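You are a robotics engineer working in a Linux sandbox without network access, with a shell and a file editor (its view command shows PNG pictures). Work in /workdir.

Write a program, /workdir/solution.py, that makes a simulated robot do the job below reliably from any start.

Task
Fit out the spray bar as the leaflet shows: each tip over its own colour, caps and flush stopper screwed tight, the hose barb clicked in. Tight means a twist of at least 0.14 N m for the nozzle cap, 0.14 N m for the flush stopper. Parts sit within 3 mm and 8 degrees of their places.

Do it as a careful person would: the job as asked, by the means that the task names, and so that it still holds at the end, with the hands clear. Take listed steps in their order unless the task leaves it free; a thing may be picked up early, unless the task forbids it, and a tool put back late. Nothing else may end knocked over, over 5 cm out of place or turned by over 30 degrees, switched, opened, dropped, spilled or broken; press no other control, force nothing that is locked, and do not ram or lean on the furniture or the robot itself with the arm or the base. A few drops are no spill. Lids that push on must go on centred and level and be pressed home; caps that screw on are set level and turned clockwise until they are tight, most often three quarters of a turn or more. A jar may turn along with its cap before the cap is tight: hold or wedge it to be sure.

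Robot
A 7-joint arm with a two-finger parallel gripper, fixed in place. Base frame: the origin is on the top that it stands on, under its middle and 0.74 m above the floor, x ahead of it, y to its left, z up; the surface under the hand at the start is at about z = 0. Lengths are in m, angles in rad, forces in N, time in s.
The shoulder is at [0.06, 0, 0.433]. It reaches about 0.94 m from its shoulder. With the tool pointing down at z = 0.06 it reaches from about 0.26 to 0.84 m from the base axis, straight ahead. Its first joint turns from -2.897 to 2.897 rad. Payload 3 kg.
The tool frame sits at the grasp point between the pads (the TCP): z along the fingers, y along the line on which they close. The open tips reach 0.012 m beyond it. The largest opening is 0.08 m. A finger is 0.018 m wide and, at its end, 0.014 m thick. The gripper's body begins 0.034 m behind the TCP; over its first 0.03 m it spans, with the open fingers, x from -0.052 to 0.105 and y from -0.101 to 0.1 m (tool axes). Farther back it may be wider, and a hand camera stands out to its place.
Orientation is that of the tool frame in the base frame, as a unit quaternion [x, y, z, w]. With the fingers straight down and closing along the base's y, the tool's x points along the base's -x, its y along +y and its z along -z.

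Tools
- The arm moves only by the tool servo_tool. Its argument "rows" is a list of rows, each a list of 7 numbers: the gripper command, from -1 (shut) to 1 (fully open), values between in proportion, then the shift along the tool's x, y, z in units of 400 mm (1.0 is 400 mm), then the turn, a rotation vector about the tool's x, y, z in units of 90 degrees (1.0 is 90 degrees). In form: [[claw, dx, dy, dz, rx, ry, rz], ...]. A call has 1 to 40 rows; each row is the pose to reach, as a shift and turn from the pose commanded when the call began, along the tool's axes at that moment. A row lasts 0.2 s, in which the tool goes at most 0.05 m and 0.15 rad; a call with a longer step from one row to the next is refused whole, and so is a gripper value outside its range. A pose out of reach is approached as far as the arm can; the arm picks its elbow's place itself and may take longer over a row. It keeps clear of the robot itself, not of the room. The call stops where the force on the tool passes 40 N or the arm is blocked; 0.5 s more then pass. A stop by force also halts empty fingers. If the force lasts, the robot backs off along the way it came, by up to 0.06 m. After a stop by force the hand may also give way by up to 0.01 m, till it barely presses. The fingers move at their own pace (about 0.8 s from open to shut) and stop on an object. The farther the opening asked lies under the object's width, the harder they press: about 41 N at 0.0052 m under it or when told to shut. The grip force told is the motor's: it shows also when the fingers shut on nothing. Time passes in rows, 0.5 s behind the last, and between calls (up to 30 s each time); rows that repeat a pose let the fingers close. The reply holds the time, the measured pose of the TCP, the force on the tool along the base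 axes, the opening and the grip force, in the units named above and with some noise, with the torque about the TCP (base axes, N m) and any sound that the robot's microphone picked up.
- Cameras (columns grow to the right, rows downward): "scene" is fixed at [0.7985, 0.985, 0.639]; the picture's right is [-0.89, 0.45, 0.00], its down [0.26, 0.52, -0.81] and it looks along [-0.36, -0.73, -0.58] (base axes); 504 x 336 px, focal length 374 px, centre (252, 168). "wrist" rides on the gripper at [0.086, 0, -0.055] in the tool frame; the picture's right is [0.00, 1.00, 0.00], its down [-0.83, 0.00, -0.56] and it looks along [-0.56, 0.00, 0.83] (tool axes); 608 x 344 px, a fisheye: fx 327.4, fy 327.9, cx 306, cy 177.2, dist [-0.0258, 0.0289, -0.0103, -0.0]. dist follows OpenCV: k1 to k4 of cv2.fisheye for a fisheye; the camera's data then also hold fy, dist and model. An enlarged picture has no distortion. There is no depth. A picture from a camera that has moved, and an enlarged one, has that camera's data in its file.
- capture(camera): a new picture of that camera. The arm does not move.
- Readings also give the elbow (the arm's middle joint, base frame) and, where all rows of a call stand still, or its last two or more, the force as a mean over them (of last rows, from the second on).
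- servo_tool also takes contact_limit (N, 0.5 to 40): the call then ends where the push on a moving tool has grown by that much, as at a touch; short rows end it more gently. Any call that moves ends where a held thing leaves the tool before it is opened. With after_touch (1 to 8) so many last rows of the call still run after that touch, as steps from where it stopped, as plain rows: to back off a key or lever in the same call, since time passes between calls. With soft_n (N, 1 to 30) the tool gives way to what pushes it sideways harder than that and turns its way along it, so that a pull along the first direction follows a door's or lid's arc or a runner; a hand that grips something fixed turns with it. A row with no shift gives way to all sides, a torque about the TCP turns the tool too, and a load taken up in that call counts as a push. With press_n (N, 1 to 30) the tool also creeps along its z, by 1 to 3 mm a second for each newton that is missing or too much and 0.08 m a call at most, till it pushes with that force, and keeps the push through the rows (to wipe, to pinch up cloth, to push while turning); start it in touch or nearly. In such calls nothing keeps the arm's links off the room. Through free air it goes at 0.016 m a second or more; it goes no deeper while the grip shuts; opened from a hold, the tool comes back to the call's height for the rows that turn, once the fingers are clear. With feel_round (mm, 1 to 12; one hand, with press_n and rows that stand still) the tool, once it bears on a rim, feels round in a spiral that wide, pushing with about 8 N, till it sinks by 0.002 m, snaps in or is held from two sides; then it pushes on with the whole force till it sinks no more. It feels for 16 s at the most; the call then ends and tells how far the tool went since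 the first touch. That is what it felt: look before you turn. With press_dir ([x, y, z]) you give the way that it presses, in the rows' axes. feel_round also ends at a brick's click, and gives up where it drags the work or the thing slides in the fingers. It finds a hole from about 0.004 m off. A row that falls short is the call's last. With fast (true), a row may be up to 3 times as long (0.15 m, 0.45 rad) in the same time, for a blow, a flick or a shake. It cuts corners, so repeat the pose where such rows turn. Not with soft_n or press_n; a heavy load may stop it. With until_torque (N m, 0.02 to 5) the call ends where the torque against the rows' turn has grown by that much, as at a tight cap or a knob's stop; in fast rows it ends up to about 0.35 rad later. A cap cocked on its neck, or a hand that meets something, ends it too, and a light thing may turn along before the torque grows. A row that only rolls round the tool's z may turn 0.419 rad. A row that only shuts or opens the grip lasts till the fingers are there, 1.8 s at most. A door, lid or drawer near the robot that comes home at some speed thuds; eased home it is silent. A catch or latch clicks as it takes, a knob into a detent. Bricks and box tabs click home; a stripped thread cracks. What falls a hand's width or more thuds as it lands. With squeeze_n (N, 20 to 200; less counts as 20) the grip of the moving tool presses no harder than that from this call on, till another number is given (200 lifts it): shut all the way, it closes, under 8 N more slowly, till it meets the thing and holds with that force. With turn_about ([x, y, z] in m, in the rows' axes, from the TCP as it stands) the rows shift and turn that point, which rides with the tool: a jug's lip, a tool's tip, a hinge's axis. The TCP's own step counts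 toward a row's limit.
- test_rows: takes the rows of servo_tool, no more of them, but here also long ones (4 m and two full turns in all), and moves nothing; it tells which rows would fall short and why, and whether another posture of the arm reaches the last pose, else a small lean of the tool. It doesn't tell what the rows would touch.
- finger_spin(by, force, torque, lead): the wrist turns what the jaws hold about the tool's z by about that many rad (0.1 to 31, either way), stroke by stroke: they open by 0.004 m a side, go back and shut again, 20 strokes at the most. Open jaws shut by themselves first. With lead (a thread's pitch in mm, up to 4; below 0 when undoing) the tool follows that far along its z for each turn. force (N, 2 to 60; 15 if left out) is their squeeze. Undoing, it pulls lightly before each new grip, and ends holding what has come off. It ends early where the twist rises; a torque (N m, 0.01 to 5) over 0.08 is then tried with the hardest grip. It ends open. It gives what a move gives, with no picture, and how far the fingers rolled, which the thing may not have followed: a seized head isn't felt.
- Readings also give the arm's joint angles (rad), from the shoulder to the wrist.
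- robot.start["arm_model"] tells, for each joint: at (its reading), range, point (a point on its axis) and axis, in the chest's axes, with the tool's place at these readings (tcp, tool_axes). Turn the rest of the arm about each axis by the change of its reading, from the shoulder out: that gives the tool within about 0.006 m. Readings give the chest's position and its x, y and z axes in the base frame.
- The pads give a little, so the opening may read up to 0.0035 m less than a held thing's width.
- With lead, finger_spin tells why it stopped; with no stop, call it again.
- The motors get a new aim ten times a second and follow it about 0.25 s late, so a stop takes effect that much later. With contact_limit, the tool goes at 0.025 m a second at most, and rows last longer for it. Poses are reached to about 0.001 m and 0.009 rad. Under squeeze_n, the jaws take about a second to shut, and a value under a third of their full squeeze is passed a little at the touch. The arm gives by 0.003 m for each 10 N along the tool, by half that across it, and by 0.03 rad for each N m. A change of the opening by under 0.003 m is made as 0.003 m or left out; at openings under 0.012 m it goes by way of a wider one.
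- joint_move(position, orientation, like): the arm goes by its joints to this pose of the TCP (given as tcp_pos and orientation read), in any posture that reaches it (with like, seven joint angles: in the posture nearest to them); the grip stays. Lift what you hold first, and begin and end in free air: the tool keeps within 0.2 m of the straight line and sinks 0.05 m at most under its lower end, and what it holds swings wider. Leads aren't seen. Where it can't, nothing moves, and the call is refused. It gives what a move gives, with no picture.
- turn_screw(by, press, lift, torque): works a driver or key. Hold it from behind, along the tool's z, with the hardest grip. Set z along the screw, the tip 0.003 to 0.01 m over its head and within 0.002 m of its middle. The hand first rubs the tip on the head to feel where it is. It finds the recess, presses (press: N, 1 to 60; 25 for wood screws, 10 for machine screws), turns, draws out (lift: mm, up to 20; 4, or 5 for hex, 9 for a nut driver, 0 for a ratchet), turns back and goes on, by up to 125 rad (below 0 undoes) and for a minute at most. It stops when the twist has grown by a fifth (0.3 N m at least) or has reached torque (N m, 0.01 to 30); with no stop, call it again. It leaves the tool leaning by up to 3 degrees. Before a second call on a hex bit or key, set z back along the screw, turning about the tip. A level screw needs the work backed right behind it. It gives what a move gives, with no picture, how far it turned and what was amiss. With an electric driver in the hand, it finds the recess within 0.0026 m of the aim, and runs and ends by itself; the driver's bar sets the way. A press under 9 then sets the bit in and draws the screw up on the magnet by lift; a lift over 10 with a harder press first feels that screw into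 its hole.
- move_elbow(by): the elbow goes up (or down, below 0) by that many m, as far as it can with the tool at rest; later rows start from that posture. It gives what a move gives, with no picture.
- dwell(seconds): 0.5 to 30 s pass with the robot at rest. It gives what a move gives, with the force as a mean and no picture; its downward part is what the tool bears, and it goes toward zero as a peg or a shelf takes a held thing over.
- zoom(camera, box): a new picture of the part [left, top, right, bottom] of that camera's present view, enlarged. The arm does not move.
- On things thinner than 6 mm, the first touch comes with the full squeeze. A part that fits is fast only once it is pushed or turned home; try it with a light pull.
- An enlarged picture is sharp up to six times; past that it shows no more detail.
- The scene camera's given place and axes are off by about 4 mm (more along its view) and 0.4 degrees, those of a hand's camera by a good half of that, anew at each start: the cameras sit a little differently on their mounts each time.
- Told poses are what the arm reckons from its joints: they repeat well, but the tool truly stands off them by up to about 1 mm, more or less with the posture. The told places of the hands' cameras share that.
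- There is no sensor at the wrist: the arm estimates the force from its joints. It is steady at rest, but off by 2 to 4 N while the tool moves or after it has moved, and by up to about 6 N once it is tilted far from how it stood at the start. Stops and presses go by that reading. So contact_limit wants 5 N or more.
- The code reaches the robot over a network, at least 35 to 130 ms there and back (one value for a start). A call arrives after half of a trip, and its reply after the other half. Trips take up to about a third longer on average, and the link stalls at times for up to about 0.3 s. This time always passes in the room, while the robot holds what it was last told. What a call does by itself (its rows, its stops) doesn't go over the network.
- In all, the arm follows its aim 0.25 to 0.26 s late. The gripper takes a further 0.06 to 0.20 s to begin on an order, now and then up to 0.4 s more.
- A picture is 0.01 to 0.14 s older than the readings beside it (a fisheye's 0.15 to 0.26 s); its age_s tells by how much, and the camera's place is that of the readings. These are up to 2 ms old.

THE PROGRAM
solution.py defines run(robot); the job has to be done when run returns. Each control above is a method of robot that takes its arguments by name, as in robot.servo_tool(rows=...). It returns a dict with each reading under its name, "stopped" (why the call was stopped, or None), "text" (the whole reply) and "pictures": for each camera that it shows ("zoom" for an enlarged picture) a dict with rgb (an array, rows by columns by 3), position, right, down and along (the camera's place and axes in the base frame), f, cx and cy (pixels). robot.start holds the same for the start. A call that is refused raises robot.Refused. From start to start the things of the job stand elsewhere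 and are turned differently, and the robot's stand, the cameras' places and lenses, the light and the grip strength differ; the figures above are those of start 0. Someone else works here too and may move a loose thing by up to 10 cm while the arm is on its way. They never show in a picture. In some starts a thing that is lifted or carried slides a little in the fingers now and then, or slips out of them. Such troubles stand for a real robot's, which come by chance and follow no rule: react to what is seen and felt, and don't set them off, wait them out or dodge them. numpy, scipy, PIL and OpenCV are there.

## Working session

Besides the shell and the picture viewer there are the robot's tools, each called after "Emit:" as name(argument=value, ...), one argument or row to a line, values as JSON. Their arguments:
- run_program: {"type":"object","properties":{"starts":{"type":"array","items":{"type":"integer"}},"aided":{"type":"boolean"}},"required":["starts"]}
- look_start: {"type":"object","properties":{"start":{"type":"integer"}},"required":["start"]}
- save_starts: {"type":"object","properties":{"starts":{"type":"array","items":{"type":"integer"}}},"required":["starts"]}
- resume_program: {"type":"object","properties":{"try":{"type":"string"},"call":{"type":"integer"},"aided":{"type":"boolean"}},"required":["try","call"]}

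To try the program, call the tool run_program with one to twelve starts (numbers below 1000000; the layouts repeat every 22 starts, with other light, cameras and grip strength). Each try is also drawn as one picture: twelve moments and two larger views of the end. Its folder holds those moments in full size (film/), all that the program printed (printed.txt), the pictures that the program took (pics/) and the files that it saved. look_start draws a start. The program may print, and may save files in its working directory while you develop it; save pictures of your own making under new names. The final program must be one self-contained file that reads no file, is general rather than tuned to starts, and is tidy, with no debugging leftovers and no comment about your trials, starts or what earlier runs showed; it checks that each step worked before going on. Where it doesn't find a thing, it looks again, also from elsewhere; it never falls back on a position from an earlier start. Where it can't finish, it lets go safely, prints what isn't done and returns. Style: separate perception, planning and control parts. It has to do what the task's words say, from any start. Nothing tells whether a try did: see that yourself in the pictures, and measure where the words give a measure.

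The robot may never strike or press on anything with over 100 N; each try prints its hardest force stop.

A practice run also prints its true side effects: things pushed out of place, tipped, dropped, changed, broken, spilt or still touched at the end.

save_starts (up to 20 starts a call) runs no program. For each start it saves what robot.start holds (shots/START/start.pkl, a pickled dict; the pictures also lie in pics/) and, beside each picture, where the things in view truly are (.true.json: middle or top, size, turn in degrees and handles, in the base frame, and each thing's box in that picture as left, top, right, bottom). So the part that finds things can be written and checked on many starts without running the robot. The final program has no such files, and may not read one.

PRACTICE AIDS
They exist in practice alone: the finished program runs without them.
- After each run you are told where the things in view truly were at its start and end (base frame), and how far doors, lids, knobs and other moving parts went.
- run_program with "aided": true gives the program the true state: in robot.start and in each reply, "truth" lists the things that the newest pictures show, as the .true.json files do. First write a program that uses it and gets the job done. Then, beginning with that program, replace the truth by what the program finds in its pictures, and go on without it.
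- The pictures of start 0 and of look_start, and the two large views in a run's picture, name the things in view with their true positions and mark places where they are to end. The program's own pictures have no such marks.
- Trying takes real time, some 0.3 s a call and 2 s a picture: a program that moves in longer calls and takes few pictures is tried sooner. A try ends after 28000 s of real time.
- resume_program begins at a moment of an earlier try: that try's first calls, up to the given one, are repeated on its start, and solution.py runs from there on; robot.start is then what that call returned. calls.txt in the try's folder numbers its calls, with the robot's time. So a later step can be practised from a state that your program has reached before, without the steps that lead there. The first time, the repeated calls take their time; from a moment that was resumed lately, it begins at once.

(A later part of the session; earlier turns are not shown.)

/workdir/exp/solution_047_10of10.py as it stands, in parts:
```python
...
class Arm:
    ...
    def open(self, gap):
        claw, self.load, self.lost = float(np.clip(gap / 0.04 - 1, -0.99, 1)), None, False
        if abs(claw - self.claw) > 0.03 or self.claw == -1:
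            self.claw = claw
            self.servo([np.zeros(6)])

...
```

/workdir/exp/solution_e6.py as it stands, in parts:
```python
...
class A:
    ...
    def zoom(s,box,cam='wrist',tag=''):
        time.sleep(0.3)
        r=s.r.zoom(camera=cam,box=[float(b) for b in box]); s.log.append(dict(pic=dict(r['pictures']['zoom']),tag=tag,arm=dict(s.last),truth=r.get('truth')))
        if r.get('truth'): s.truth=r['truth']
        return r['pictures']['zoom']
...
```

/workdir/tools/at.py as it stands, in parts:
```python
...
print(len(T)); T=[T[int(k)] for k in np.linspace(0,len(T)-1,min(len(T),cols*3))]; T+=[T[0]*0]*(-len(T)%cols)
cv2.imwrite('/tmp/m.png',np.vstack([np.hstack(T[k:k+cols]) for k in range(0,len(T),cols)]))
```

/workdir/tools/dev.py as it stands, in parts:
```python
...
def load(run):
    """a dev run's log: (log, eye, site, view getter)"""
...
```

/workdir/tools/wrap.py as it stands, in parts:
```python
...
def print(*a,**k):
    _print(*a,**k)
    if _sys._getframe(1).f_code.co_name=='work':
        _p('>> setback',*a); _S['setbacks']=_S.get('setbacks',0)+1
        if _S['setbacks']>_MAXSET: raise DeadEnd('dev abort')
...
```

```bash
cd /workdir && export PYTHONPATH=$PYTHONPATH:. && python3 - <<'EOF'
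import glob,json,numpy as np
for r in ('048_start240','048_start238'):
    calls=[l.split() for l in open('runs/%s/calls.txt'%r) if l[0].isdigit()]
    pics=sorted(glob.glob('runs/%s/pics/*zoom.json'%r)); z=[i for i,c in enumerate(calls) if c[3]=='zoom']
    print(r,len(pics),len(z))
    for k,(f,i) in enumerate(zip(pics,z)):
        n=int(f.split('/')[-1][:3])
        if k and i-z[k-1]==4 and 165<n<525:
            c,p=json.load(open(f)),json.load(open(pics[k-1]))
            if np.linalg.norm(np.subtract(c['position'],p['position']))<0.03: print(' ',n,'call',calls[i][0],np.round(c['position'],3),[round(float(calls[j][1])-float(calls[j-1][1]),1) for j in range(i-3,i+1)])
EOF
grep -h -A12 ">> pick <seal" runs/046_start209/trace.txt | grep -A1 squeeze | cut -c1-120; grep -l "seal.*slipped" runs/0[2-4]*/printed.txt | tr '\n' ' '
```

```text
048_start240 97 97
  171 call 142 [0.533 0.187 0.192] [5.9, 1.0, 1.6, 0.4]
  219 call 186 [0.787 0.489 0.182] [4.8, 1.6, 1.8, 0.3]
  229 call 195 [0.456 0.104 0.235] [4.5, 1.5, 1.7, 0.4]
  248 call 213 [0.628 0.441 0.122] [4.9, 1.6, 1.8, 0.4]
  257 call 221 [0.43  0.249 0.174] [4.5, 1.4, 1.6, 0.4]
048_start238 241 241
  175 call 146 [ 0.397 -0.312  0.154] [4.6, 1.4, 1.6, 0.4]
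  230 call 197 [ 0.427 -0.162  0.192] [4.8, 1.0, 1.6, 0.4]
  241 call 207 [ 0.684 -0.196  0.141] [2.5, 0.9, 0.1, 0.4]
  246 call 211 [ 0.684 -0.195  0.141] [4.9, 1.4, 1.6, 0.3]
  434 call 387 [ 0.468 -0.296  0.191] [4.5, 1.0, 1.6, 0.4]
     #145 servo 1 {'squeeze_n': 20} t293 [720.7 -45.3  26.9] F [0.2, 0.1, 1.4] Mz 0.01 gap 16.1 q7 0.632   (1.8s)
     #146 servo 6  t295 [720.1 -45.5  86.9] F [0.0, -0.8, -0.2] Mz -0.11 gap 16.1 q7 0.639   (2.6s)
--
     #172 servo 1 {'squeeze_n': 20} t343 [770.7 -46.6  27.1] F [-1.6, 0.6, 0.6] Mz -0.17 gap 16.1 q7 0.571   (1.2s)
     #173 servo 5  t345 [770.  -46.7  86.7] F [-1.9, -0.3, -0.6] Mz -0.26 gap 16.1 q7 0.569   (2.7s)
--
     #193 servo 1 {'squeeze_n': 20} t384 [819.7 -45.4  27.1] F [-2.8, 0.1, -0.8] Mz -0.16 gap 15.8 q7 0.609   (1.8s)
     #194 servo 5  t386 [820.1 -44.8  87.6] F [-0.2, -0.6, -0.7] Mz -0.18 gap 15.8 q7 0.604   (2.2s)
runs/025_start112/printed.txt runs/039_start135/printed.txt runs/048_start238/printed.txt runs/048_start240/printed.txt 
```

```bash
cd /workdir && export PYTHONPATH=$PYTHONPATH:. && cat > tools/seq.py <<'EOF'
"""seq.py RUN lo hi [COLS [SIZE]]: the kept pictures in order, with the calls' durations between them"""
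import sys,glob,json,cv2,numpy as np
r,lo,hi=sys.argv[1],int(sys.argv[2]),int(sys.argv[3]); cols=int(sys.argv[4]) if len(sys.argv)>4 else 7; S=int(sys.argv[5]) if len(sys.argv)>5 else 190
calls=[l.split() for l in open('runs/%s/calls.txt'%r) if l[0].isdigit()]; z=[i for i,c in enumerate(calls) if c[3]=='zoom']; T=[]
for k,f in enumerate(sorted(glob.glob('runs/%s/pics/*zoom.png'%r),key=lambda f:int(f.split('/')[-1].split('_')[0]))):
    n=int(f.split('/')[-1].split('_')[0])
    if lo<=n<=hi:
        t=np.clip(cv2.resize(cv2.imread(f),(S,S),interpolation=cv2.INTER_AREA)*1.3,0,255).astype(np.uint8); cv2.putText(t,'%d c%s'%(n,calls[z[k]][0]),(3,14),0,0.45,(0,255,255),1)
        cv2.putText(t,' '.join('%.1f'%(float(calls[j][1])-float(calls[j-1][1])) for j in range(z[k-1]+1,z[k])),(3,S-5),0,0.36,(0,255,255),1); T.append(t)
T+=[T[0]*0]*(-len(T)%cols); cv2.imwrite('/tmp/m.png',np.vstack([np.hstack(T[k:k+cols]) for k in range(0,len(T),cols)]))
EOF
python3 tools/seq.py 048_start240 175 222 7 && cp /tmp/m.png /tmp/a.png && python3 tools/seq.py 048_start238 195 300 7
```

```text
(no output)
```

View /tmp/a.png

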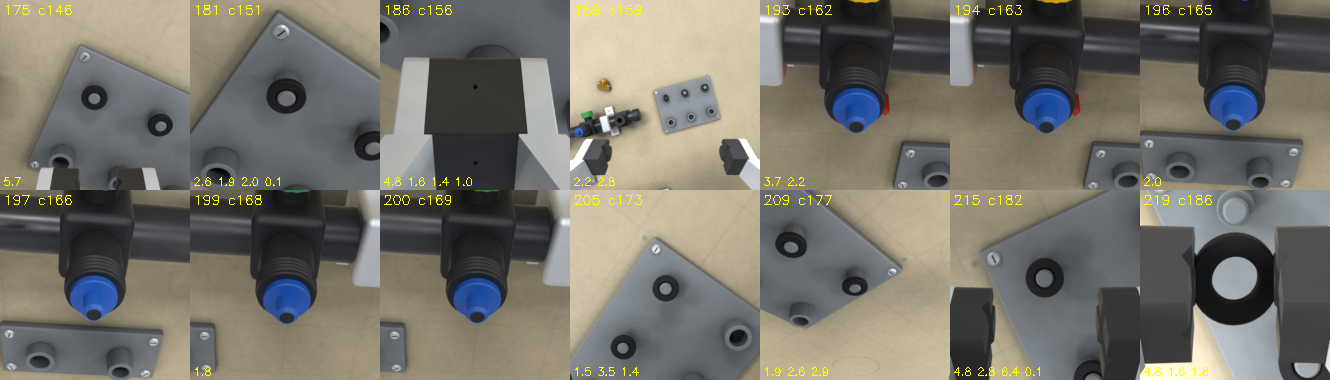

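View /tmp/m.png

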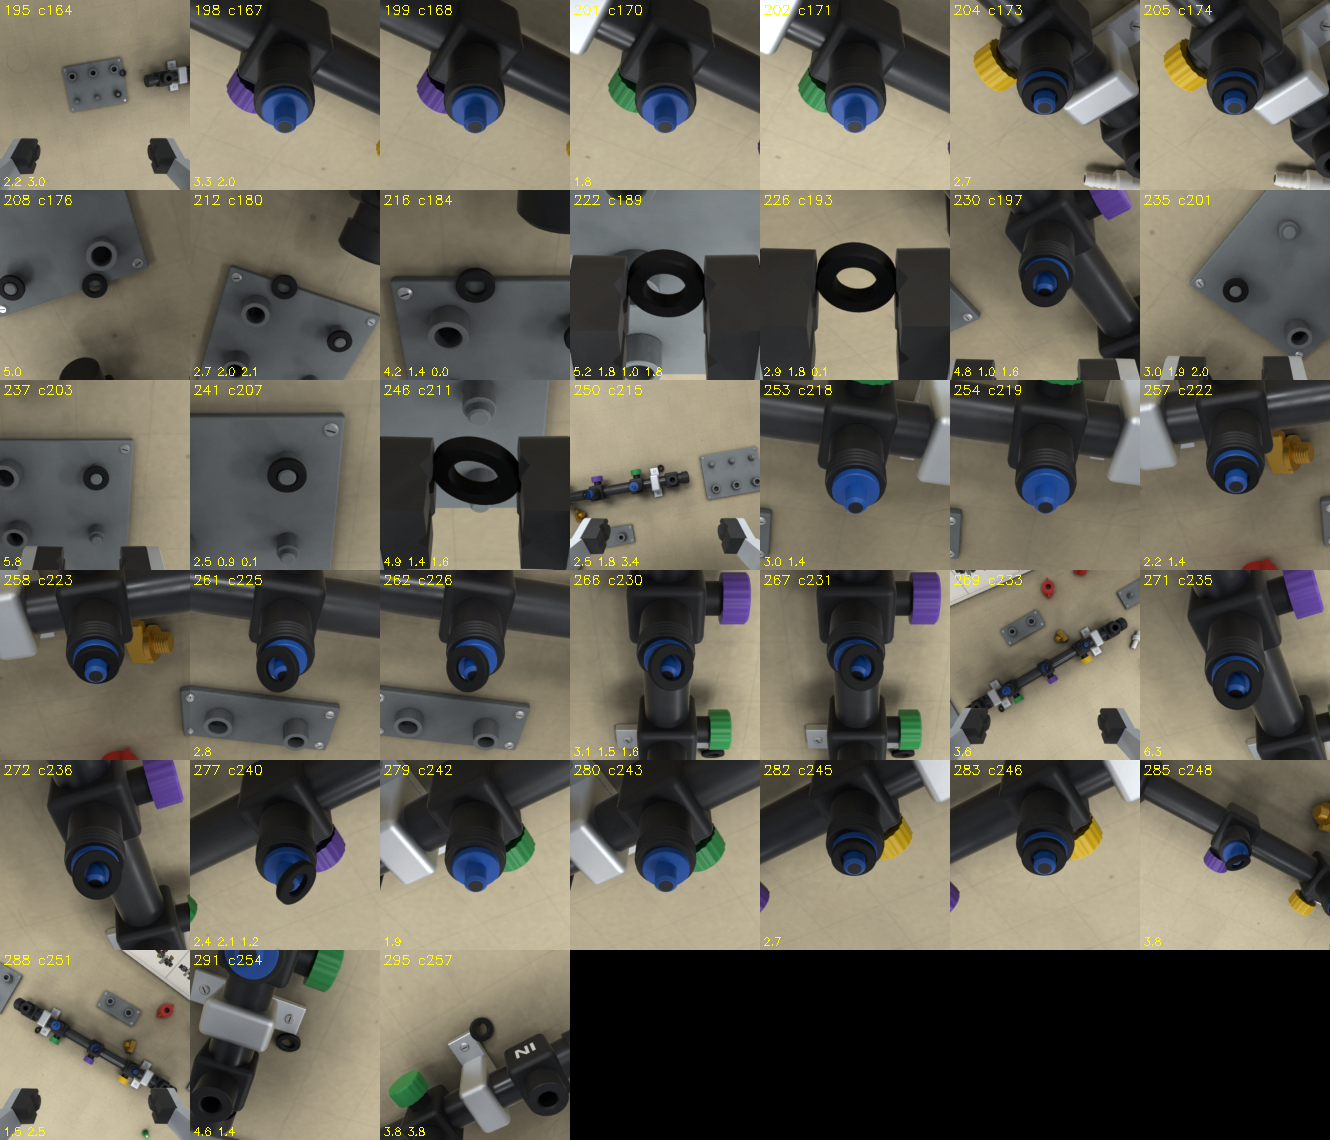

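```bash
cd /workdir && md5sum solution.py exp/solution_047_10of10.py && wc -l src/*.py && ls runs | tail -30
```

```text
685886088539da8b2578e02c29cb5001  solution.py
685886088539da8b2578e02c29cb5001  exp/solution_047_10of10.py
   107 src/a_head.py
   257 src/b_shapes.py
   274 src/c_see.py
   430 src/d_find.py
   106 src/e_kin.py
   481 src/f_plan.py
   298 src/g_arm.py
   345 src/h_job.py
    65 src/kin.py
  2363 total
046_start212
046_start213
046_start214
046_start215
046_start216
046_start217
046_start218
046_start219
047_start220
047_start221
047_start222
047_start223
047_start224
047_start225
047_start226
047_start227
047_start228
047_start229
048_start230
048_start231
048_start232
048_start233
048_start234
048_start235
048_start236
048_start237
048_start238
048_start239
048_start240
048_start241
```

```bash
cd /workdir && cat src/a_head.py src/b_shapes.py
```

```text
"""Fit out the spray bar: strainers, seals, tips, caps, hose barb, flush stopper.

The file has four parts: shapes (what the parts and the hand look like), perception
(finding things in pictures), planning (postures, grasps and free paths) and control
(moving the arm and doing the steps of the leaflet).
"""
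import collections
import contextlib
import itertools
import time
from dataclasses import dataclass
from functools import cached_property

import cv2
import numpy as np
from scipy import ndimage
from scipy.optimize import least_squares
from scipy.sparse.csgraph import dijkstra
from scipy.spatial import ConvexHull, cKDTree
from scipy.spatial.transform import Rotation

MM = 0.001
UP = np.array([0.0, 0.0, 1.0])


def unit(v):
    v = np.asarray(v, float)
    return v / np.maximum(np.linalg.norm(v, axis=-1, keepdims=True), 1e-12)


def turn(rotvec):
    return Rotation.from_rotvec(rotvec).as_matrix()


def rotvec_of(matrix):
    return Rotation.from_matrix(matrix).as_rotvec()


def wrap(angle):
    return (angle + np.pi) % (2 * np.pi) - np.pi


def heading(v):
    return float(np.arctan2(v[1], v[0]))


def flat(angle):
    return np.array([np.cos(angle), np.sin(angle), 0.0])


def angle_between(a, b):
    return float(np.arccos(np.clip(unit(a) @ unit(b), -1, 1)))


@dataclass(frozen=True, eq=False)
class Pose:
    """A rigid frame: place p and axes R (as columns)."""
    p: np.ndarray
    R: np.ndarray

    def __matmul__(self, other):
        return Pose(self.p + self.R @ other.p, self.R @ other.R)

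    def inverse(self):
        return Pose(-self.R.T @ self.p, self.R.T)

    def apply(self, points):
        return np.asarray(points, float) @ self.R.T + self.p

    def local(self, points):
        return (np.asarray(points, float) - self.p) @ self.R

    def shifted(self, shift):
        return Pose(self.p + np.asarray(shift, float), self.R)

    def turned(self, rotvec, about=None):
        about = self.p if about is None else about
        spin = turn(rotvec)
        return Pose(about + spin @ (self.p - about), spin @ self.R)

    def towards(self, other, share):
        spin = turn(share * rotvec_of(other.R @ self.R.T))
        return Pose(self.p + share * (other.p - self.p), spin @ self.R)

    def gap_to(self, other):
        return (float(np.linalg.norm(other.p - self.p)),
                float(np.linalg.norm(rotvec_of(other.R @ self.R.T))))

    @property
    def axis(self):
        return self.R[:, 2]


def line(start, goal, pace):
    """Poses that lead straight to the goal in steps of at most pace."""
    distance, angle = start.gap_to(goal)
    count = int(max(distance / pace, angle / 0.12)) + 1
    return [start.towards(goal, k / count) for k in range(1, count + 1)]


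def tool_axes(yaw, pitch=0.0):
    """Fingers down. yaw leads from the camera to the fingers; pitch > 0 lowers the camera."""
    return turn(yaw * UP) @ turn([0.0, -pitch, 0.0]) @ np.diag([-1.0, 1.0, -1.0])


def tool_pose(reading):
    return Pose(np.array(reading["tcp_pos"]), Rotation.from_quat(reading["orientation"]).as_matrix())


# ---------------------------------------------------------------------------- shapes

class Piece:
    """A convex lump of one colour; corners are given in mm."""

    def __init__(self, corners, paint):
        hull = ConvexHull(np.asarray(corners, float) * MM)
        self.points = hull.points[hull.vertices]
        self.planes = np.unique(np.round(hull.equations, 6), axis=0)
        self.paint = paint

    def entry(self, origin, rays):
        """How far along each ray the piece begins; infinite where the ray misses it."""
        slope = rays @ self.planes[:, :3].T
        far = -(self.planes[:, :3] @ origin + self.planes[:, 3]) / np.where(slope == 0, 1e-12, slope)
        enter = np.where(slope < 0, far, 0).max(1)
        leave = np.where(slope >= 0, far, np.inf).min(1)
        return np.where(enter < leave, enter, np.inf)


def skin(piece, step):
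    """Points all over a piece's surface, about a step apart."""
    dots = [piece.points]
    for triangle in piece.points[ConvexHull(piece.points).simplices]:
        n = int(np.ceil(2 * np.linalg.norm(triangle - np.roll(triangle, 1, 0), axis=1).max() / step))
        dots.append(np.array([(i, j, n - i - j) for i in range(n + 1) for j in range(n + 1 - i)]) @ triangle / n)
    dots = np.vstack(dots)
    tree, wanted = cKDTree(dots), np.ones(len(dots), bool)
    for k, dot in enumerate(dots):
        if wanted[k]:
            near = np.array(tree.query_ball_point(dot, 0.8 * step))
            wanted[near[(near > k) & (near >= len(piece.points))]] = False
    return dots[wanted]


def ring(radius, height, count=40):
    angle = np.arange(count) * 2 * np.pi / count
    return np.stack([radius * np.cos(angle), radius * np.sin(angle), np.full(count, height)], 1)


def lathe(paint, *profile):
    return Piece(np.vstack([ring(radius, height) for radius, height in profile]), paint)


def corners(x, y, z):
    return np.array([[a, b, c] for a in x for b in y for c in z], float)


def slab(paint, x, y, z, rounding):
    inner = corners(*[(low + rounding, high - rounding) for low, high in (x, y, z)])
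    ball = rounding * unit([p for p in corners(*[(-1, 0, 1)] * 3) if p.any()])
    return Piece((inner[:, None] + ball).reshape(-1, 3), paint)


@dataclass(frozen=True)
class Hold:
    """Where the pads may take a part to fit it (mm, along its axis from its lower end)."""
    span: tuple              # the stretch that the pads touch
    width: float
    lowest: float            # the fingers stay above this place
    across: tuple = None     # the line on which the pads close and its leeway (degrees); None: any


@dataclass(frozen=True, eq=False)
class Kind:
    """A sort of part. Its frame lies in its lower end, with z along its axis."""
    name: str
    paint: str
    pieces: tuple
    rests: tuple             # tilt and spin (degrees) in which it lies still
    holds: tuple
    heights: tuple           # of its lower end over the table (mm): where the port begins to guide it, set on, home
    winged: bool = False

    @cached_property
    def points(self):
        return np.vstack([piece.points for piece in self.pieces])

    @cached_property
    def skin(self):
        return np.vstack([skin(piece, 1.5 * MM) for piece in self.pieces])

    @cached_property
    def centre(self):
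        return UP * self.points[:, 2].max() / 2

    @cached_property
    def size(self):
        return float(np.linalg.norm(self.points - self.centre, axis=1).max())

    def rest_axes(self, rest):
        tilt, spin = np.radians(rest)
        return turn([tilt, 0, 0]) @ turn(spin * UP)

    def resting(self, place, R):
        """The pose with these axes whose middle is over the place and whose lowest point is level with it."""
        middle = R @ self.centre
        return Pose(np.asarray(place) - [middle[0], middle[1], (self.points @ R[2]).min()], R)


def tip_kind(paint):
    return Kind(f"{paint} tip", paint,
                (lathe(paint, (8.5, 0), (8.5, 2.2)), lathe(paint, (6.2, 2.2), (6.2, 13.8), (5.1, 15)),
                 lathe(None, (3.2, 14.9), (3.2, 15.1))),
                ((0, 0), (101, 0), (180, 0)), (Hold((7, 13.8), 12.4, lowest=5.5),), (85, 82, 82))


STRAINER = Kind("strainer", "blue",
                (lathe("blue", (3.9, 0), (5.6, 1.7), (5.6, 3.2)), lathe(None, (5.75, 3.2), (5.75, 22.2)),
                 lathe("blue", (8.45, 22.2), (8.45, 25.1)), lathe("blue", (4, 25.1), (4, 32), (3.2, 33)),
                 lathe(None, (2.8, 32.9), (2.8, 33.1))),
                ((0, 0), (82, 0)), (Hold((26, 32), 8, lowest=26.4), Hold((22.2, 25.1), 17, lowest=20)), (70, 54, 54))
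SEAL = Kind("seal", "black",
            (lathe("black", (8.5, 0), (8.5, 2.9)),),
            ((0, 0), (90, 0)), (Hold((0, 2.9), 17, lowest=-1.9),), (85.8, 79, 79))
TIPS = {paint: tip_kind(paint) for paint in ("yellow", "purple", "green", "orange")}
CAP = Kind("cap", "red",
           (lathe("red", (14.9, 0), (14.9, 19.2), (14.1, 20)), slab("red", (-21.8, 21.8), (-2.5, 2.5), (3, 19), 1.2)),
           ((0, 0), (180, 0), (90, 37), (90, 0), (90, -37)),
           (Hold((7, 19), 30, lowest=6, across=(90, 40)), Hold((7, 18), 43.6, lowest=6, across=(0, 16))),
           (74.5, 72, 68), winged=True)
BARB = Kind("hose barb", "white",
            (lathe("white", (4, 0), (5, 1), (5, 14)), lathe("white", (8.5, 13.8), (9, 14.3), (9, 23.2), (8.1, 24)),
             lathe("white", (4.3, 24), (4.3, 29)),
             *(lathe("white", (5.4, z), (4.25, z + 17 / 3)) for z in 29 + 17 / 3 * np.arange(3))),
            ((90, 0), (0, 0)), (Hold((14.5, 23), 18, lowest=9), Hold((29, 41), 10.5, lowest=25)), (58.5, 49, 48))
STOPPER = Kind("flush stopper", "brass",
               (lathe("brass", (5, 0), (5.85, 0.9), (5.85, 9)), lathe("brass", (10, 9), (10, 13)),
                slab("brass", (-15, 15), (-3, 3), (13, 28), 2)),
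               ((114, 0), (0, 0)), (Hold((15, 26), 30, lowest=8, across=(0, 0)),), (61, 59, 53), winged=True)
KINDS = (STRAINER, SEAL, *TIPS.values(), CAP, BARB, STOPPER)

# How the upright hand takes a part to drive it home (mm): the TCP's height over its lower end, and the opening.
UPRIGHT_HOLDS = {CAP: (18, 56), STOPPER: (27, 44), BARB: (38, 26)}
PITCH = 2 * MM


@dataclass(eq=False)
class Thing:
    kind: Kind
    pose: Pose
    match: float = 1.0       # how well the pictures bore it out, from 0 to 1

    @property
    def middle(self):
        return self.pose.apply(self.kind.centre)

    @property
    def floor(self):
        return float(self.pose.apply(self.kind.points)[:, 2].min())

    @property
    def standing(self):
        return self.pose.axis[2] > 0.9

    @property
    def perched(self):
        """Whether it sits on a peg or a port, with free air round its lower end."""
        return self.floor > 0.009

    @property
    def solids(self):
        return [(piece, self.pose) for piece in self.kind.pieces]


@dataclass(frozen=True)
class Port:
    """An opening on top of the bar (mm): its place along the bar, its rim's height, its bore."""
    name: str
    along: float
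    top: float
    bore: float


NOZZLES = (Port("first nozzle", -90, 76, 6), Port("middle nozzle", 0, 76, 6), Port("third nozzle", 90, 76, 6))
FLUSH, INLET = Port("FLUSH", -168, 62, 6.1), Port("IN", 168, 62, 5)
PORTS = (FLUSH, *NOZZLES, INLET)
CHAMFER = 0.6
KNOB = np.array([0, 31.5, 32.5]) * MM


def rod(axis, middle, radius, ends):
    """A round lump that lies along one of the frame's axes."""
    points = np.vstack([ring(radius * 1.02, end, 12) @ turn(np.pi / 12 * UP) for end in ends])
    return Piece(np.roll(points, axis + 1, axis=1) + middle, None)


def block(x, y, z):
    return Piece(corners(x, y, z), None)


# The bar's frame lies on the table under the middle nozzle, x towards IN, y towards the knobs.
BAR = ([rod(0, (0, 0, 32.5), 11, (-195, 195))]
       + [rod(0, (0, 0, 32.5), 12.5, ends) for ends in ((-203, -190), (190, 203))]
       + [block((p.along - 14, p.along + 14), (-16, 16), (16.5, 52)) for p in NOZZLES]
       + [block((p.along - 13, p.along + 13), (-15.5, 15.5), (17.5, 49)) for p in (FLUSH, INLET)]
       + [rod(2, (p.along, 0, 0), 11.5, (48, p.top)) for p in PORTS]
       + [rod(1, (p.along, 0, 32.5), radius, ends) for p in NOZZLES
          for radius, ends in ((7.5, (15, 26)), (12.5, (25, 38)))]
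       + [block((x - 9, x + 9), (-17.5, 17.5), (0, 49)) for x in (-130, 130)]
       + [block((x - 9, x + 9), (-36, 36), (0, 6)) for x in (-130, 130)])

PLATE = 5 * MM
SHOULDER = 15.2 * MM         # of the pegs that the seals lie on


@dataclass(frozen=True)
class Rack:
    """A plate with pegs and sockets, screwed to the table square to the bar (mm, in the bar's axes)."""
    place: tuple
    size: tuple
    studs: tuple             # x, y, radius and height of each, from the plate's middle

    @cached_property
    def pieces(self):
        """The plate is drawn a little low, since the fingers may go right down to it."""
        return (block(*((-side / 2, side / 2) for side in self.size), (0, PLATE / MM - 1.3)),
                *(rod(2, (x, y, 0), radius, (PLATE / MM, top)) for x, y, radius, top in self.studs))


RACKS = (Rack((320, -10), (140, 110),
              tuple((x, *stud) for x in (-50, 0, 50) for stud in ((31, 5.5, 15), (31, 3.6, 20), (-30, 9.1, 16)))),
         Rack((-334.5, -49.5), (175, 49),
              tuple((x, 0, *stud) for x in (-67.5, -22.5, 22.5, 67.5) for stud in ((5.8, 11), (3.6, 16)))),
         Rack((0, -115), (102, 46), ((-26, 0, 9.2, 13), (26, 0, 8.4, 19))))

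# The leaflet's frame lies under the middle of its lower edge, y towards the reader.
LEAFLET_WIDTH, LEAFLET_SLOPE = 0.42, np.array([0, -0.187, 0.265])
LEAFLET = Piece(np.vstack([corners((-212, 212), (2, -195), (0,)), corners((-212, 212), (-185, -195), (267,))]), None)

# What stands behind the leaflet is not looked at, so the arm stays out of there. In the bar's frame.
BEYOND = (block((-900, 900), (-900, -360), (0, 200)), block((-900, 900), (-900, -560), (0, 1200)))

# One finger in the tool's axes, from its pad's face outwards.
FINGER = Piece(np.vstack([corners((-9.2, 9.2), (0, 14), (12.5, -5)),
                          corners((-10.5, 10.5), (3, 26.5), (-24, -40))]), None)
# Three straight edges of a finger's dark pad, by their ends: at the tip, on the outside and at the rear.
PAD_EDGES = np.array([[(7.08, 2.5, 11.11), (7.08, 7, 11.11)],
                      [(8.75, 9.45, 6), (8.75, 9.45, -3.5)],
                      [(-8.92, 6, -5.22), (-8.92, 1.5, -5.22)]]) * MM
HAND = (block((-20, 20), (-102, 101), (-60, -34)), block((-31, 31), (-102, 101), (-108, -60)),
        block((-52, -29), (-17, 17), (-81, -45)),
        Piece([(x, y, z) for x, z in ((96, -47), (109, -67), (72, -63), (85, -83), (30, -86), (30, -98))
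               for y in (-13, 13)], None))


def fingers(tool, gap):
    return [(FINGER, tool @ Pose(R @ [0, gap / 2, 0], R)) for R in (np.eye(3), np.diag([-1.0, -1.0, 1.0]))]


# The robot's stand in the base frame, and the berth that the hand has to give its body.
STAND = [(piece, Pose(np.zeros(3), np.eye(3))) for piece in (
    block((-200, 157), (-137, 227), (64, 107)), rod(2, (0, 0, 0), 125, (0, 240)),
    rod(2, (60, 0, 0), 70, (240, 500)), rod(2, (-150, 170, 0), 40, (100, 1200)))]
BERTH = (rod(2, (60, 0, 0), 98, (100, 500)), Pose(np.zeros(3), np.eye(3)))
```

```bash
cd /workdir && cat src/c_see.py
```

```text
# ---------------------------------------------------------------------------- perception

# Colours are judged against the table's: hue (degrees, from red over yellow) and its leeway.
HUES = {"red": (15, 27), "orange": (55, 13), "brass": (80, 13), "yellow": (80, 13),
        "green": (180, 35), "blue": (243, 24), "purple": (292, 22)}


def soft(x):
    return np.clip(0.5 + 0.5 * x, 0, 1)


def tones(rgb):
    """Redness, yellowness and lightness of each pixel, as logarithms."""
    r, g, b = cv2.split(np.log(cv2.GaussianBlur(rgb.astype(np.float32), (0, 0), 0.8) + 12))
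    return cv2.merge([r - g, (r + g) / 2 - b, (r + g + b) / 3])


def sample(image, pixels):
    """The image's values at the pixels; zero outside it."""
    grid = np.asarray(pixels, np.float32).reshape(-1, 2)
    rows = np.resize(grid, (len(grid) // 1000 + 1, 1000, 2)) if len(grid) else np.zeros((1, 1, 2), np.float32)
    values = cv2.remap(image, rows, None, cv2.INTER_LINEAR)
    return values.reshape(-1, *image.shape[2:])[:len(grid)].reshape(*np.shape(pixels)[:-1], *image.shape[2:])


class Eye:
    """The hand's camera: where it sits on the tool, and how it sees the table's colour."""

    def __init__(self, start):
        picture = start["pictures"]["wrist"]
        axes = Rotation.from_matrix(np.array([picture[k] for k in ("right", "down", "along")]).T).as_matrix()
        self.told = tool_pose(start).inverse() @ Pose(np.array(picture["position"]), axes)
        self.mount = self.told
        self.f, self.centre = picture["f"], np.array([picture["cx"], picture["cy"]])
        self.frame = np.array(picture["rgb"].shape[1::-1])
        self.table = np.array([0.07, 0.22, 4.9], np.float32)

    def learn_table(self, views):
        """Of the colours that fill much of the pictures, the table's is the yellowest."""
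        values = np.vstack([tones(view.rgb)[::4, ::4].reshape(-1, 3) for view in views])
        values = values[values[:, 2] > 3.9]
        tries = values[::len(values) // 400 + 1]
        alike = np.linalg.norm(values[None, :, :2] - tries[:, None, :2], axis=2) < 0.035
        shares = alike.mean(axis=1)
        chosen = alike[np.argmax(np.where(shares >= min(0.06, shares.max()), tries[:, 1], -np.inf))]
        for _ in range(4):
            self.table = np.median(values[chosen], axis=0)
            chosen = np.linalg.norm(values[:, :2] - self.table[:2], axis=1) < 0.045

    def box(self, tool, target, half):
        """The part of the picture that shows the target and what lies within half of it."""
        way = (tool @ self.mount).local(target)
        middle = self.centre + self.f * angle_between(way, UP) * unit(way[:2])
        size = np.clip(self.f * np.arctan(half / np.linalg.norm(way)), 40, self.frame[1] / 2)
        middle = np.clip(middle, size, self.frame - size)
        return [float(v) for v in (*(middle - size), *(middle + size))]


class View:
    """An enlarged picture from the hand, with the tool's pose and opening when it was taken."""

    def __init__(self, picture, tool, gap, eye):
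        self.rgb, self.f = np.asarray(picture["rgb"]), picture["f"]
        self.centre = np.array([picture["cx"], picture["cy"]])
        self.frame = np.array(self.rgb.shape[1::-1])
        self.tool, self.gap, self.eye = tool, gap, eye
        self._evidence = {}

    @property
    def camera(self):
        return self.tool @ self.eye.mount

    def project(self, points):
        local = self.camera.local(points)
        return local[..., :2] / np.maximum(local[..., 2:], 0.01) * self.f + self.centre

    def rays(self, pixels):
        way = (np.asarray(pixels, float) - self.centre) / self.f
        return unit(np.concatenate([way, np.ones_like(way[..., :1])], -1) @ self.camera.R.T)

    def on_level(self, pixels, height):
        rays, origin = self.rays(pixels), self.camera.p
        return origin + rays * (height - origin[2]) / np.minimum(rays[..., 2:], -0.05)

    def scale(self, point):
        """Pixels for each metre at that point."""
        return self.f / max(self.camera.local(point)[2], 0.02)

    def holds(self, pixels, margin=0):
        return np.all((pixels >= margin) & (pixels < self.frame - 1 - margin), axis=-1)

    @property
    def fingers(self):
        return fingers(self.tool, self.gap)

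    def cover(self, solids, grow=0):
        """The pixels that the solids take up, grown by so many pixels."""
        mask = np.zeros(self.rgb.shape[:2], np.uint8)
        for piece, pose in solids:
            points = pose.apply(piece.points)
            depth = self.camera.local(points)[:, 2] - 0.02
            front, back = points[depth > 0], points[depth <= 0]
            share = depth[depth > 0, None] / (depth[depth > 0, None] - depth[depth <= 0])
            cuts = front[:, None] + share[..., None] * (back - front[:, None])
            if len(front):
                pixels = self.project(np.vstack([front, cuts.reshape(-1, 3)]))
                cv2.fillConvexPoly(mask, cv2.convexHull(np.round(pixels).astype(np.int32)), 1)
        return cv2.dilate(mask, np.ones((2 * int(grow) + 1,) * 2, np.uint8)) > 0

    @cached_property
    def tone(self):
        return tones(self.rgb) - self.eye.table

    @cached_property
    def backdrop(self):
        """The lightness of what lies round each pixel, within some 4 cm."""
        width = int(np.clip(9 * self.frame[0] / (0.07 * self.scale(self.on_level(self.frame / 2, 0))), 12, 150))
        small = cv2.resize(self.tone[..., 2], (width, width), interpolation=cv2.INTER_AREA)
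        return cv2.resize(ndimage.percentile_filter(small, 60, size=9, mode="reflect"), tuple(self.frame))

    def evidence(self, paint):
        """How much each pixel looks like that paint, from 0 to 1."""
        if paint not in self._evidence:
            self._evidence[paint] = self._judge(paint).astype(np.float32)
        return self._evidence[paint]

    def _judge(self, paint):
        red, yellow, light = cv2.split(self.tone)
        if paint in HUES:
            hue, leeway = np.radians(HUES[paint])
            off = np.abs(wrap(np.arctan2(yellow + 0.1, red + 0.04) - hue))
            return soft((np.hypot(red + 0.04, yellow + 0.1) - 0.38) / 0.1) * soft((leeway - off) / 0.08)
        if paint == "table":
            off = np.hypot(red, yellow - 0.05 * np.minimum(light, 0))
            return soft((0.075 - off) / 0.03) * soft((light + 1.1) / 0.1)
        if paint == "paper":
            return soft((0.05 - np.hypot(red + 0.04, yellow + 0.14)) / 0.02) * soft((light + 0.4) / 0.1)
        grey = soft((0.12 - np.hypot(red + 0.07, (yellow + 0.18) / 2)) / 0.03)
        if paint == "white":
            lift = light - self.backdrop
            return grey * soft((-0.085 - yellow) / 0.03) * soft((yellow + 0.205) / 0.04 + lift / 0.2)
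        if paint == "black":
            return grey * soft((self.backdrop - light - 0.45) / 0.15)
        return grey * soft((-0.65 - light) / 0.15)


def outline(view, thing, others):
    """Points on the part of a thing's outline that shows, with their pixels and outward normals."""
    step, origin = 0.7 * MM * view.scale(thing.middle), view.camera.p
    found = []
    for piece in (p for p in thing.kind.pieces if p.paint):
        points = thing.pose.apply(piece.points)
        pixels = view.project(points)
        order = cv2.convexHull(pixels.astype(np.float32), returnPoints=False)[:, 0]
        order = np.append(order, order[0])
        sides = np.diff(pixels[order], axis=0)
        run = np.append(0, np.cumsum(np.linalg.norm(sides, axis=1)))
        at = np.arange(step / 2, run[-1], max(step, 1.5))
        along = unit(sides[np.searchsorted(run, at) - 1])
        points = np.stack([np.interp(at, run, c) for c in points[order].T], 1)
        found.append((points, np.stack([along[:, 1], -along[:, 0]], 1), np.full(len(at), id(piece))))
    points, normals, owner = (np.concatenate(column) for column in zip(*found))
    pixels, depth = view.project(points), np.linalg.norm(points - origin, axis=1)
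    outside, inside = view.rays(pixels + 0.4 * step * normals), view.rays(pixels - 0.4 * step * normals)
    shown = view.holds(pixels, 6)
    for piece, pose in thing.solids + list(others):
        entry = piece.entry(pose.local(origin), outside @ pose.R)
        limit = np.inf if piece.paint == thing.kind.paint else depth
        shown &= (entry >= limit) | (owner == id(piece))
    for piece, pose in view.fingers:
        for rays in (outside, inside):
            shown &= np.isinf(piece.entry(pose.local(origin), rays @ pose.R))
    return points[shown], pixels[shown], normals[shown]


def find_edges(view, paint, pixels, normals, reach):
    """How far outward of each pixel the paint ends, within reach, and how clear that edge is."""
    width = 3
    steps = np.arange(-int(reach) - 2 * width, int(reach) + 2 * width + 1)
    lines = pixels[:, None] + steps[:, None] * normals[:, None]
    tone = sample(view.tone, lines)
    profile = -tone[..., 2] / 0.6 if paint in ("black", "bore") else sample(view.evidence(paint), lines)
    drop = ndimage.correlate1d(profile, np.r_[np.ones(width), 0, -np.ones(width)] / width, axis=1)
    drop = np.where(view.holds(lines, width + 1), drop, 0)[:, 2 * width:-2 * width]
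    near = np.exp(-0.5 * (steps[2 * width:-2 * width] / max(reach, 1)) ** 2)
    rows, best = np.arange(len(pixels)), np.argmax(drop * near, axis=1)
    colour = sample(view.rgb.astype(np.float32), lines)
    change = np.linalg.norm(ndimage.gaussian_filter1d(colour, 0.8, axis=1, order=1), axis=2)
    window = best[:, None] + 2 * width + np.arange(-width, width + 1)
    peak = window[rows, np.argmax(change[rows[:, None], window] * np.hanning(2 * width + 7)[3:-3], axis=1)]
    a, b, c = (change[rows, peak + k] for k in (-1, 0, 1))
    shift = np.clip(0.5 * (a - c) / np.minimum(a - 2 * b + c, -1e-6), -0.5, 0.5)
    return steps[peak] + shift, soft((drop[rows, best] - 0.3) / 0.15)


def edge_terms(view, thing, others, span):
    """For each outline point: how it follows the thing's motion, how far off its edge is, and how clear."""
    points, pixels, normals = outline(view, thing, others)
    if len(points) < 12:
        return np.zeros((1, 7)), np.zeros(1), np.zeros(1), np.ones(1)
    scale = view.scale(thing.middle)
    offsets, clear = find_edges(view, thing.kind.paint, pixels, normals, max(span * scale, 2))
    local = view.camera.local(points)
    slope = np.column_stack([normals, -np.sum(normals * local[:, :2], 1) / local[:, 2]]) @ view.camera.R.T
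    J = np.column_stack([slope, np.cross(points - thing.middle, slope), np.ones(len(points))])
    return J, offsets * local[:, 2] / view.f, clear, np.full(len(points), 1 / scale)


def fit(views, thing, spread, axes=np.eye(3), others=(), reach=3 * MM):
    """Moves a thing till its outline lies on the pictures' edges.

    spread tells how far its middle (m) and its turn (rad) may be off, along and about the axes.
    """
    kind, pose, match = thing.kind, thing.pose, 0.0
    stiffness = np.diag(np.append(1 / np.square(spread), (0.06 * MM) ** -2))
    stiffness[:3, :3], stiffness[3:6, 3:6] = (axes @ s @ axes.T for s in (stiffness[:3, :3], stiffness[3:6, 3:6]))
    for span in np.geomspace(reach, 0.4 * MM, 7):
        now = Thing(kind, pose)
        terms = [edge_terms(view, now, others, span) for view in views]
        J, offsets, clear, pixel = (np.concatenate(column) for column in zip(*terms))
        drift = np.concatenate([now.middle - thing.middle, rotvec_of(pose.R @ thing.pose.R.T), [0]])
        move, tolerance = np.zeros(7), np.maximum(max(span / 3, 0.25 * MM), 0.8 * pixel)
        for _ in range(5):
            weight = clear / (1 + ((offsets - J @ move) / tolerance) ** 2) ** 2 / tolerance ** 2
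            move = np.linalg.solve(J.T @ (J * weight[:, None]) + stiffness,
                                   J.T @ (weight * offsets) - stiffness @ drift)
        pose = pose.turned(move[3:6], now.middle).shifted(move[:3])
        match = float(np.mean(clear * (np.abs(offsets - J @ move) < np.maximum(0.4 * MM, 1.2 * pixel))))
    return Thing(kind, pose, match)


def search(view, kind, poses, reach, hidden=None):
    """The one of the poses that, slid level by up to reach, covers the kind's paint best."""
    middle = poses[0].apply(kind.centre)
    zoom = min(1.0, 1.6 / MM / view.scale(middle))
    half, slide = (int(np.ceil(zoom * view.scale(middle) * 1.2 * d)) for d in (kind.size + 3 * MM, reach))
    corner = zoom * view.project(middle) - half
    warp = np.column_stack([zoom * np.eye(2), slide - corner])
    evidence = view.evidence(kind.paint)
    if kind is SEAL:
        evidence = np.maximum(evidence, small_holes(evidence > 0.5, (6 * MM * view.scale(middle)) ** 2 * np.pi))
    seen = ~view.cover(view.fingers) if hidden is None else ~(hidden | view.cover(view.fingers))
    vote = cv2.warpAffine(cv2.GaussianBlur((2 * evidence - 1) * seen, (0, 0), 0.4 / zoom),
                          warp, (2 * (half + slide) + 1,) * 2)
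    best = (-np.inf,)
    for pose in poses:
        mask = np.zeros((2 * half + 1,) * 2, np.uint8)
        for piece in sorted(kind.pieces, key=lambda p: -np.linalg.norm(pose.apply(p.points.mean(0)) - view.camera.p)):
            pixels = zoom * view.project(pose.apply(piece.points)) - corner
            cv2.fillConvexPoly(mask, cv2.convexHull(np.round(16 * pixels).astype(np.int32)),
                               int(bool(piece.paint)), shift=4)
        _, score, _, at = cv2.minMaxLoc(cv2.matchTemplate(vote, mask.astype(np.float32), cv2.TM_CCORR))
        best = max(best, (score, pose, mask, at), key=lambda b: b[0])
    _, pose, mask, (u, v) = best
    patch = vote[v:v + 2 * half + 1, u:u + 2 * half + 1]
    near = cv2.dilate(mask, np.ones((2 * int(3 * MM * zoom * view.scale(middle)) + 1,) * 2, np.uint8)) > 0
    both, inside = np.sum((patch > 0) & (mask > 0)), mask > 0
    either = (both + np.sum((patch < 0) & inside) + np.sum((patch > 0) & near & ~inside)
              + 0.3 * np.sum((patch == 0) & inside))
    old = pose.apply(kind.centre)
    new = view.on_level(view.project(old) + (np.array([u, v]) - slide) / zoom, old[2])
    return Thing(kind, pose.shifted(new - old), both / max(either, 1))


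def small_holes(mask, area):
    _, labels, stats, _ = cv2.connectedComponentsWithStats((~mask).astype(np.uint8), connectivity=4)
    return ((stats[:, cv2.CC_STAT_AREA] < area)[labels] & ~mask).astype(np.float32)


def resting_poses(kind, rest, place):
    sweep = 360 if rest[0] % 180 else 180 if kind.winged else 1
    return [kind.resting(place, turn(yaw * UP) @ kind.rest_axes(rest)) for yaw in np.radians(np.arange(0, sweep, 12))]
```

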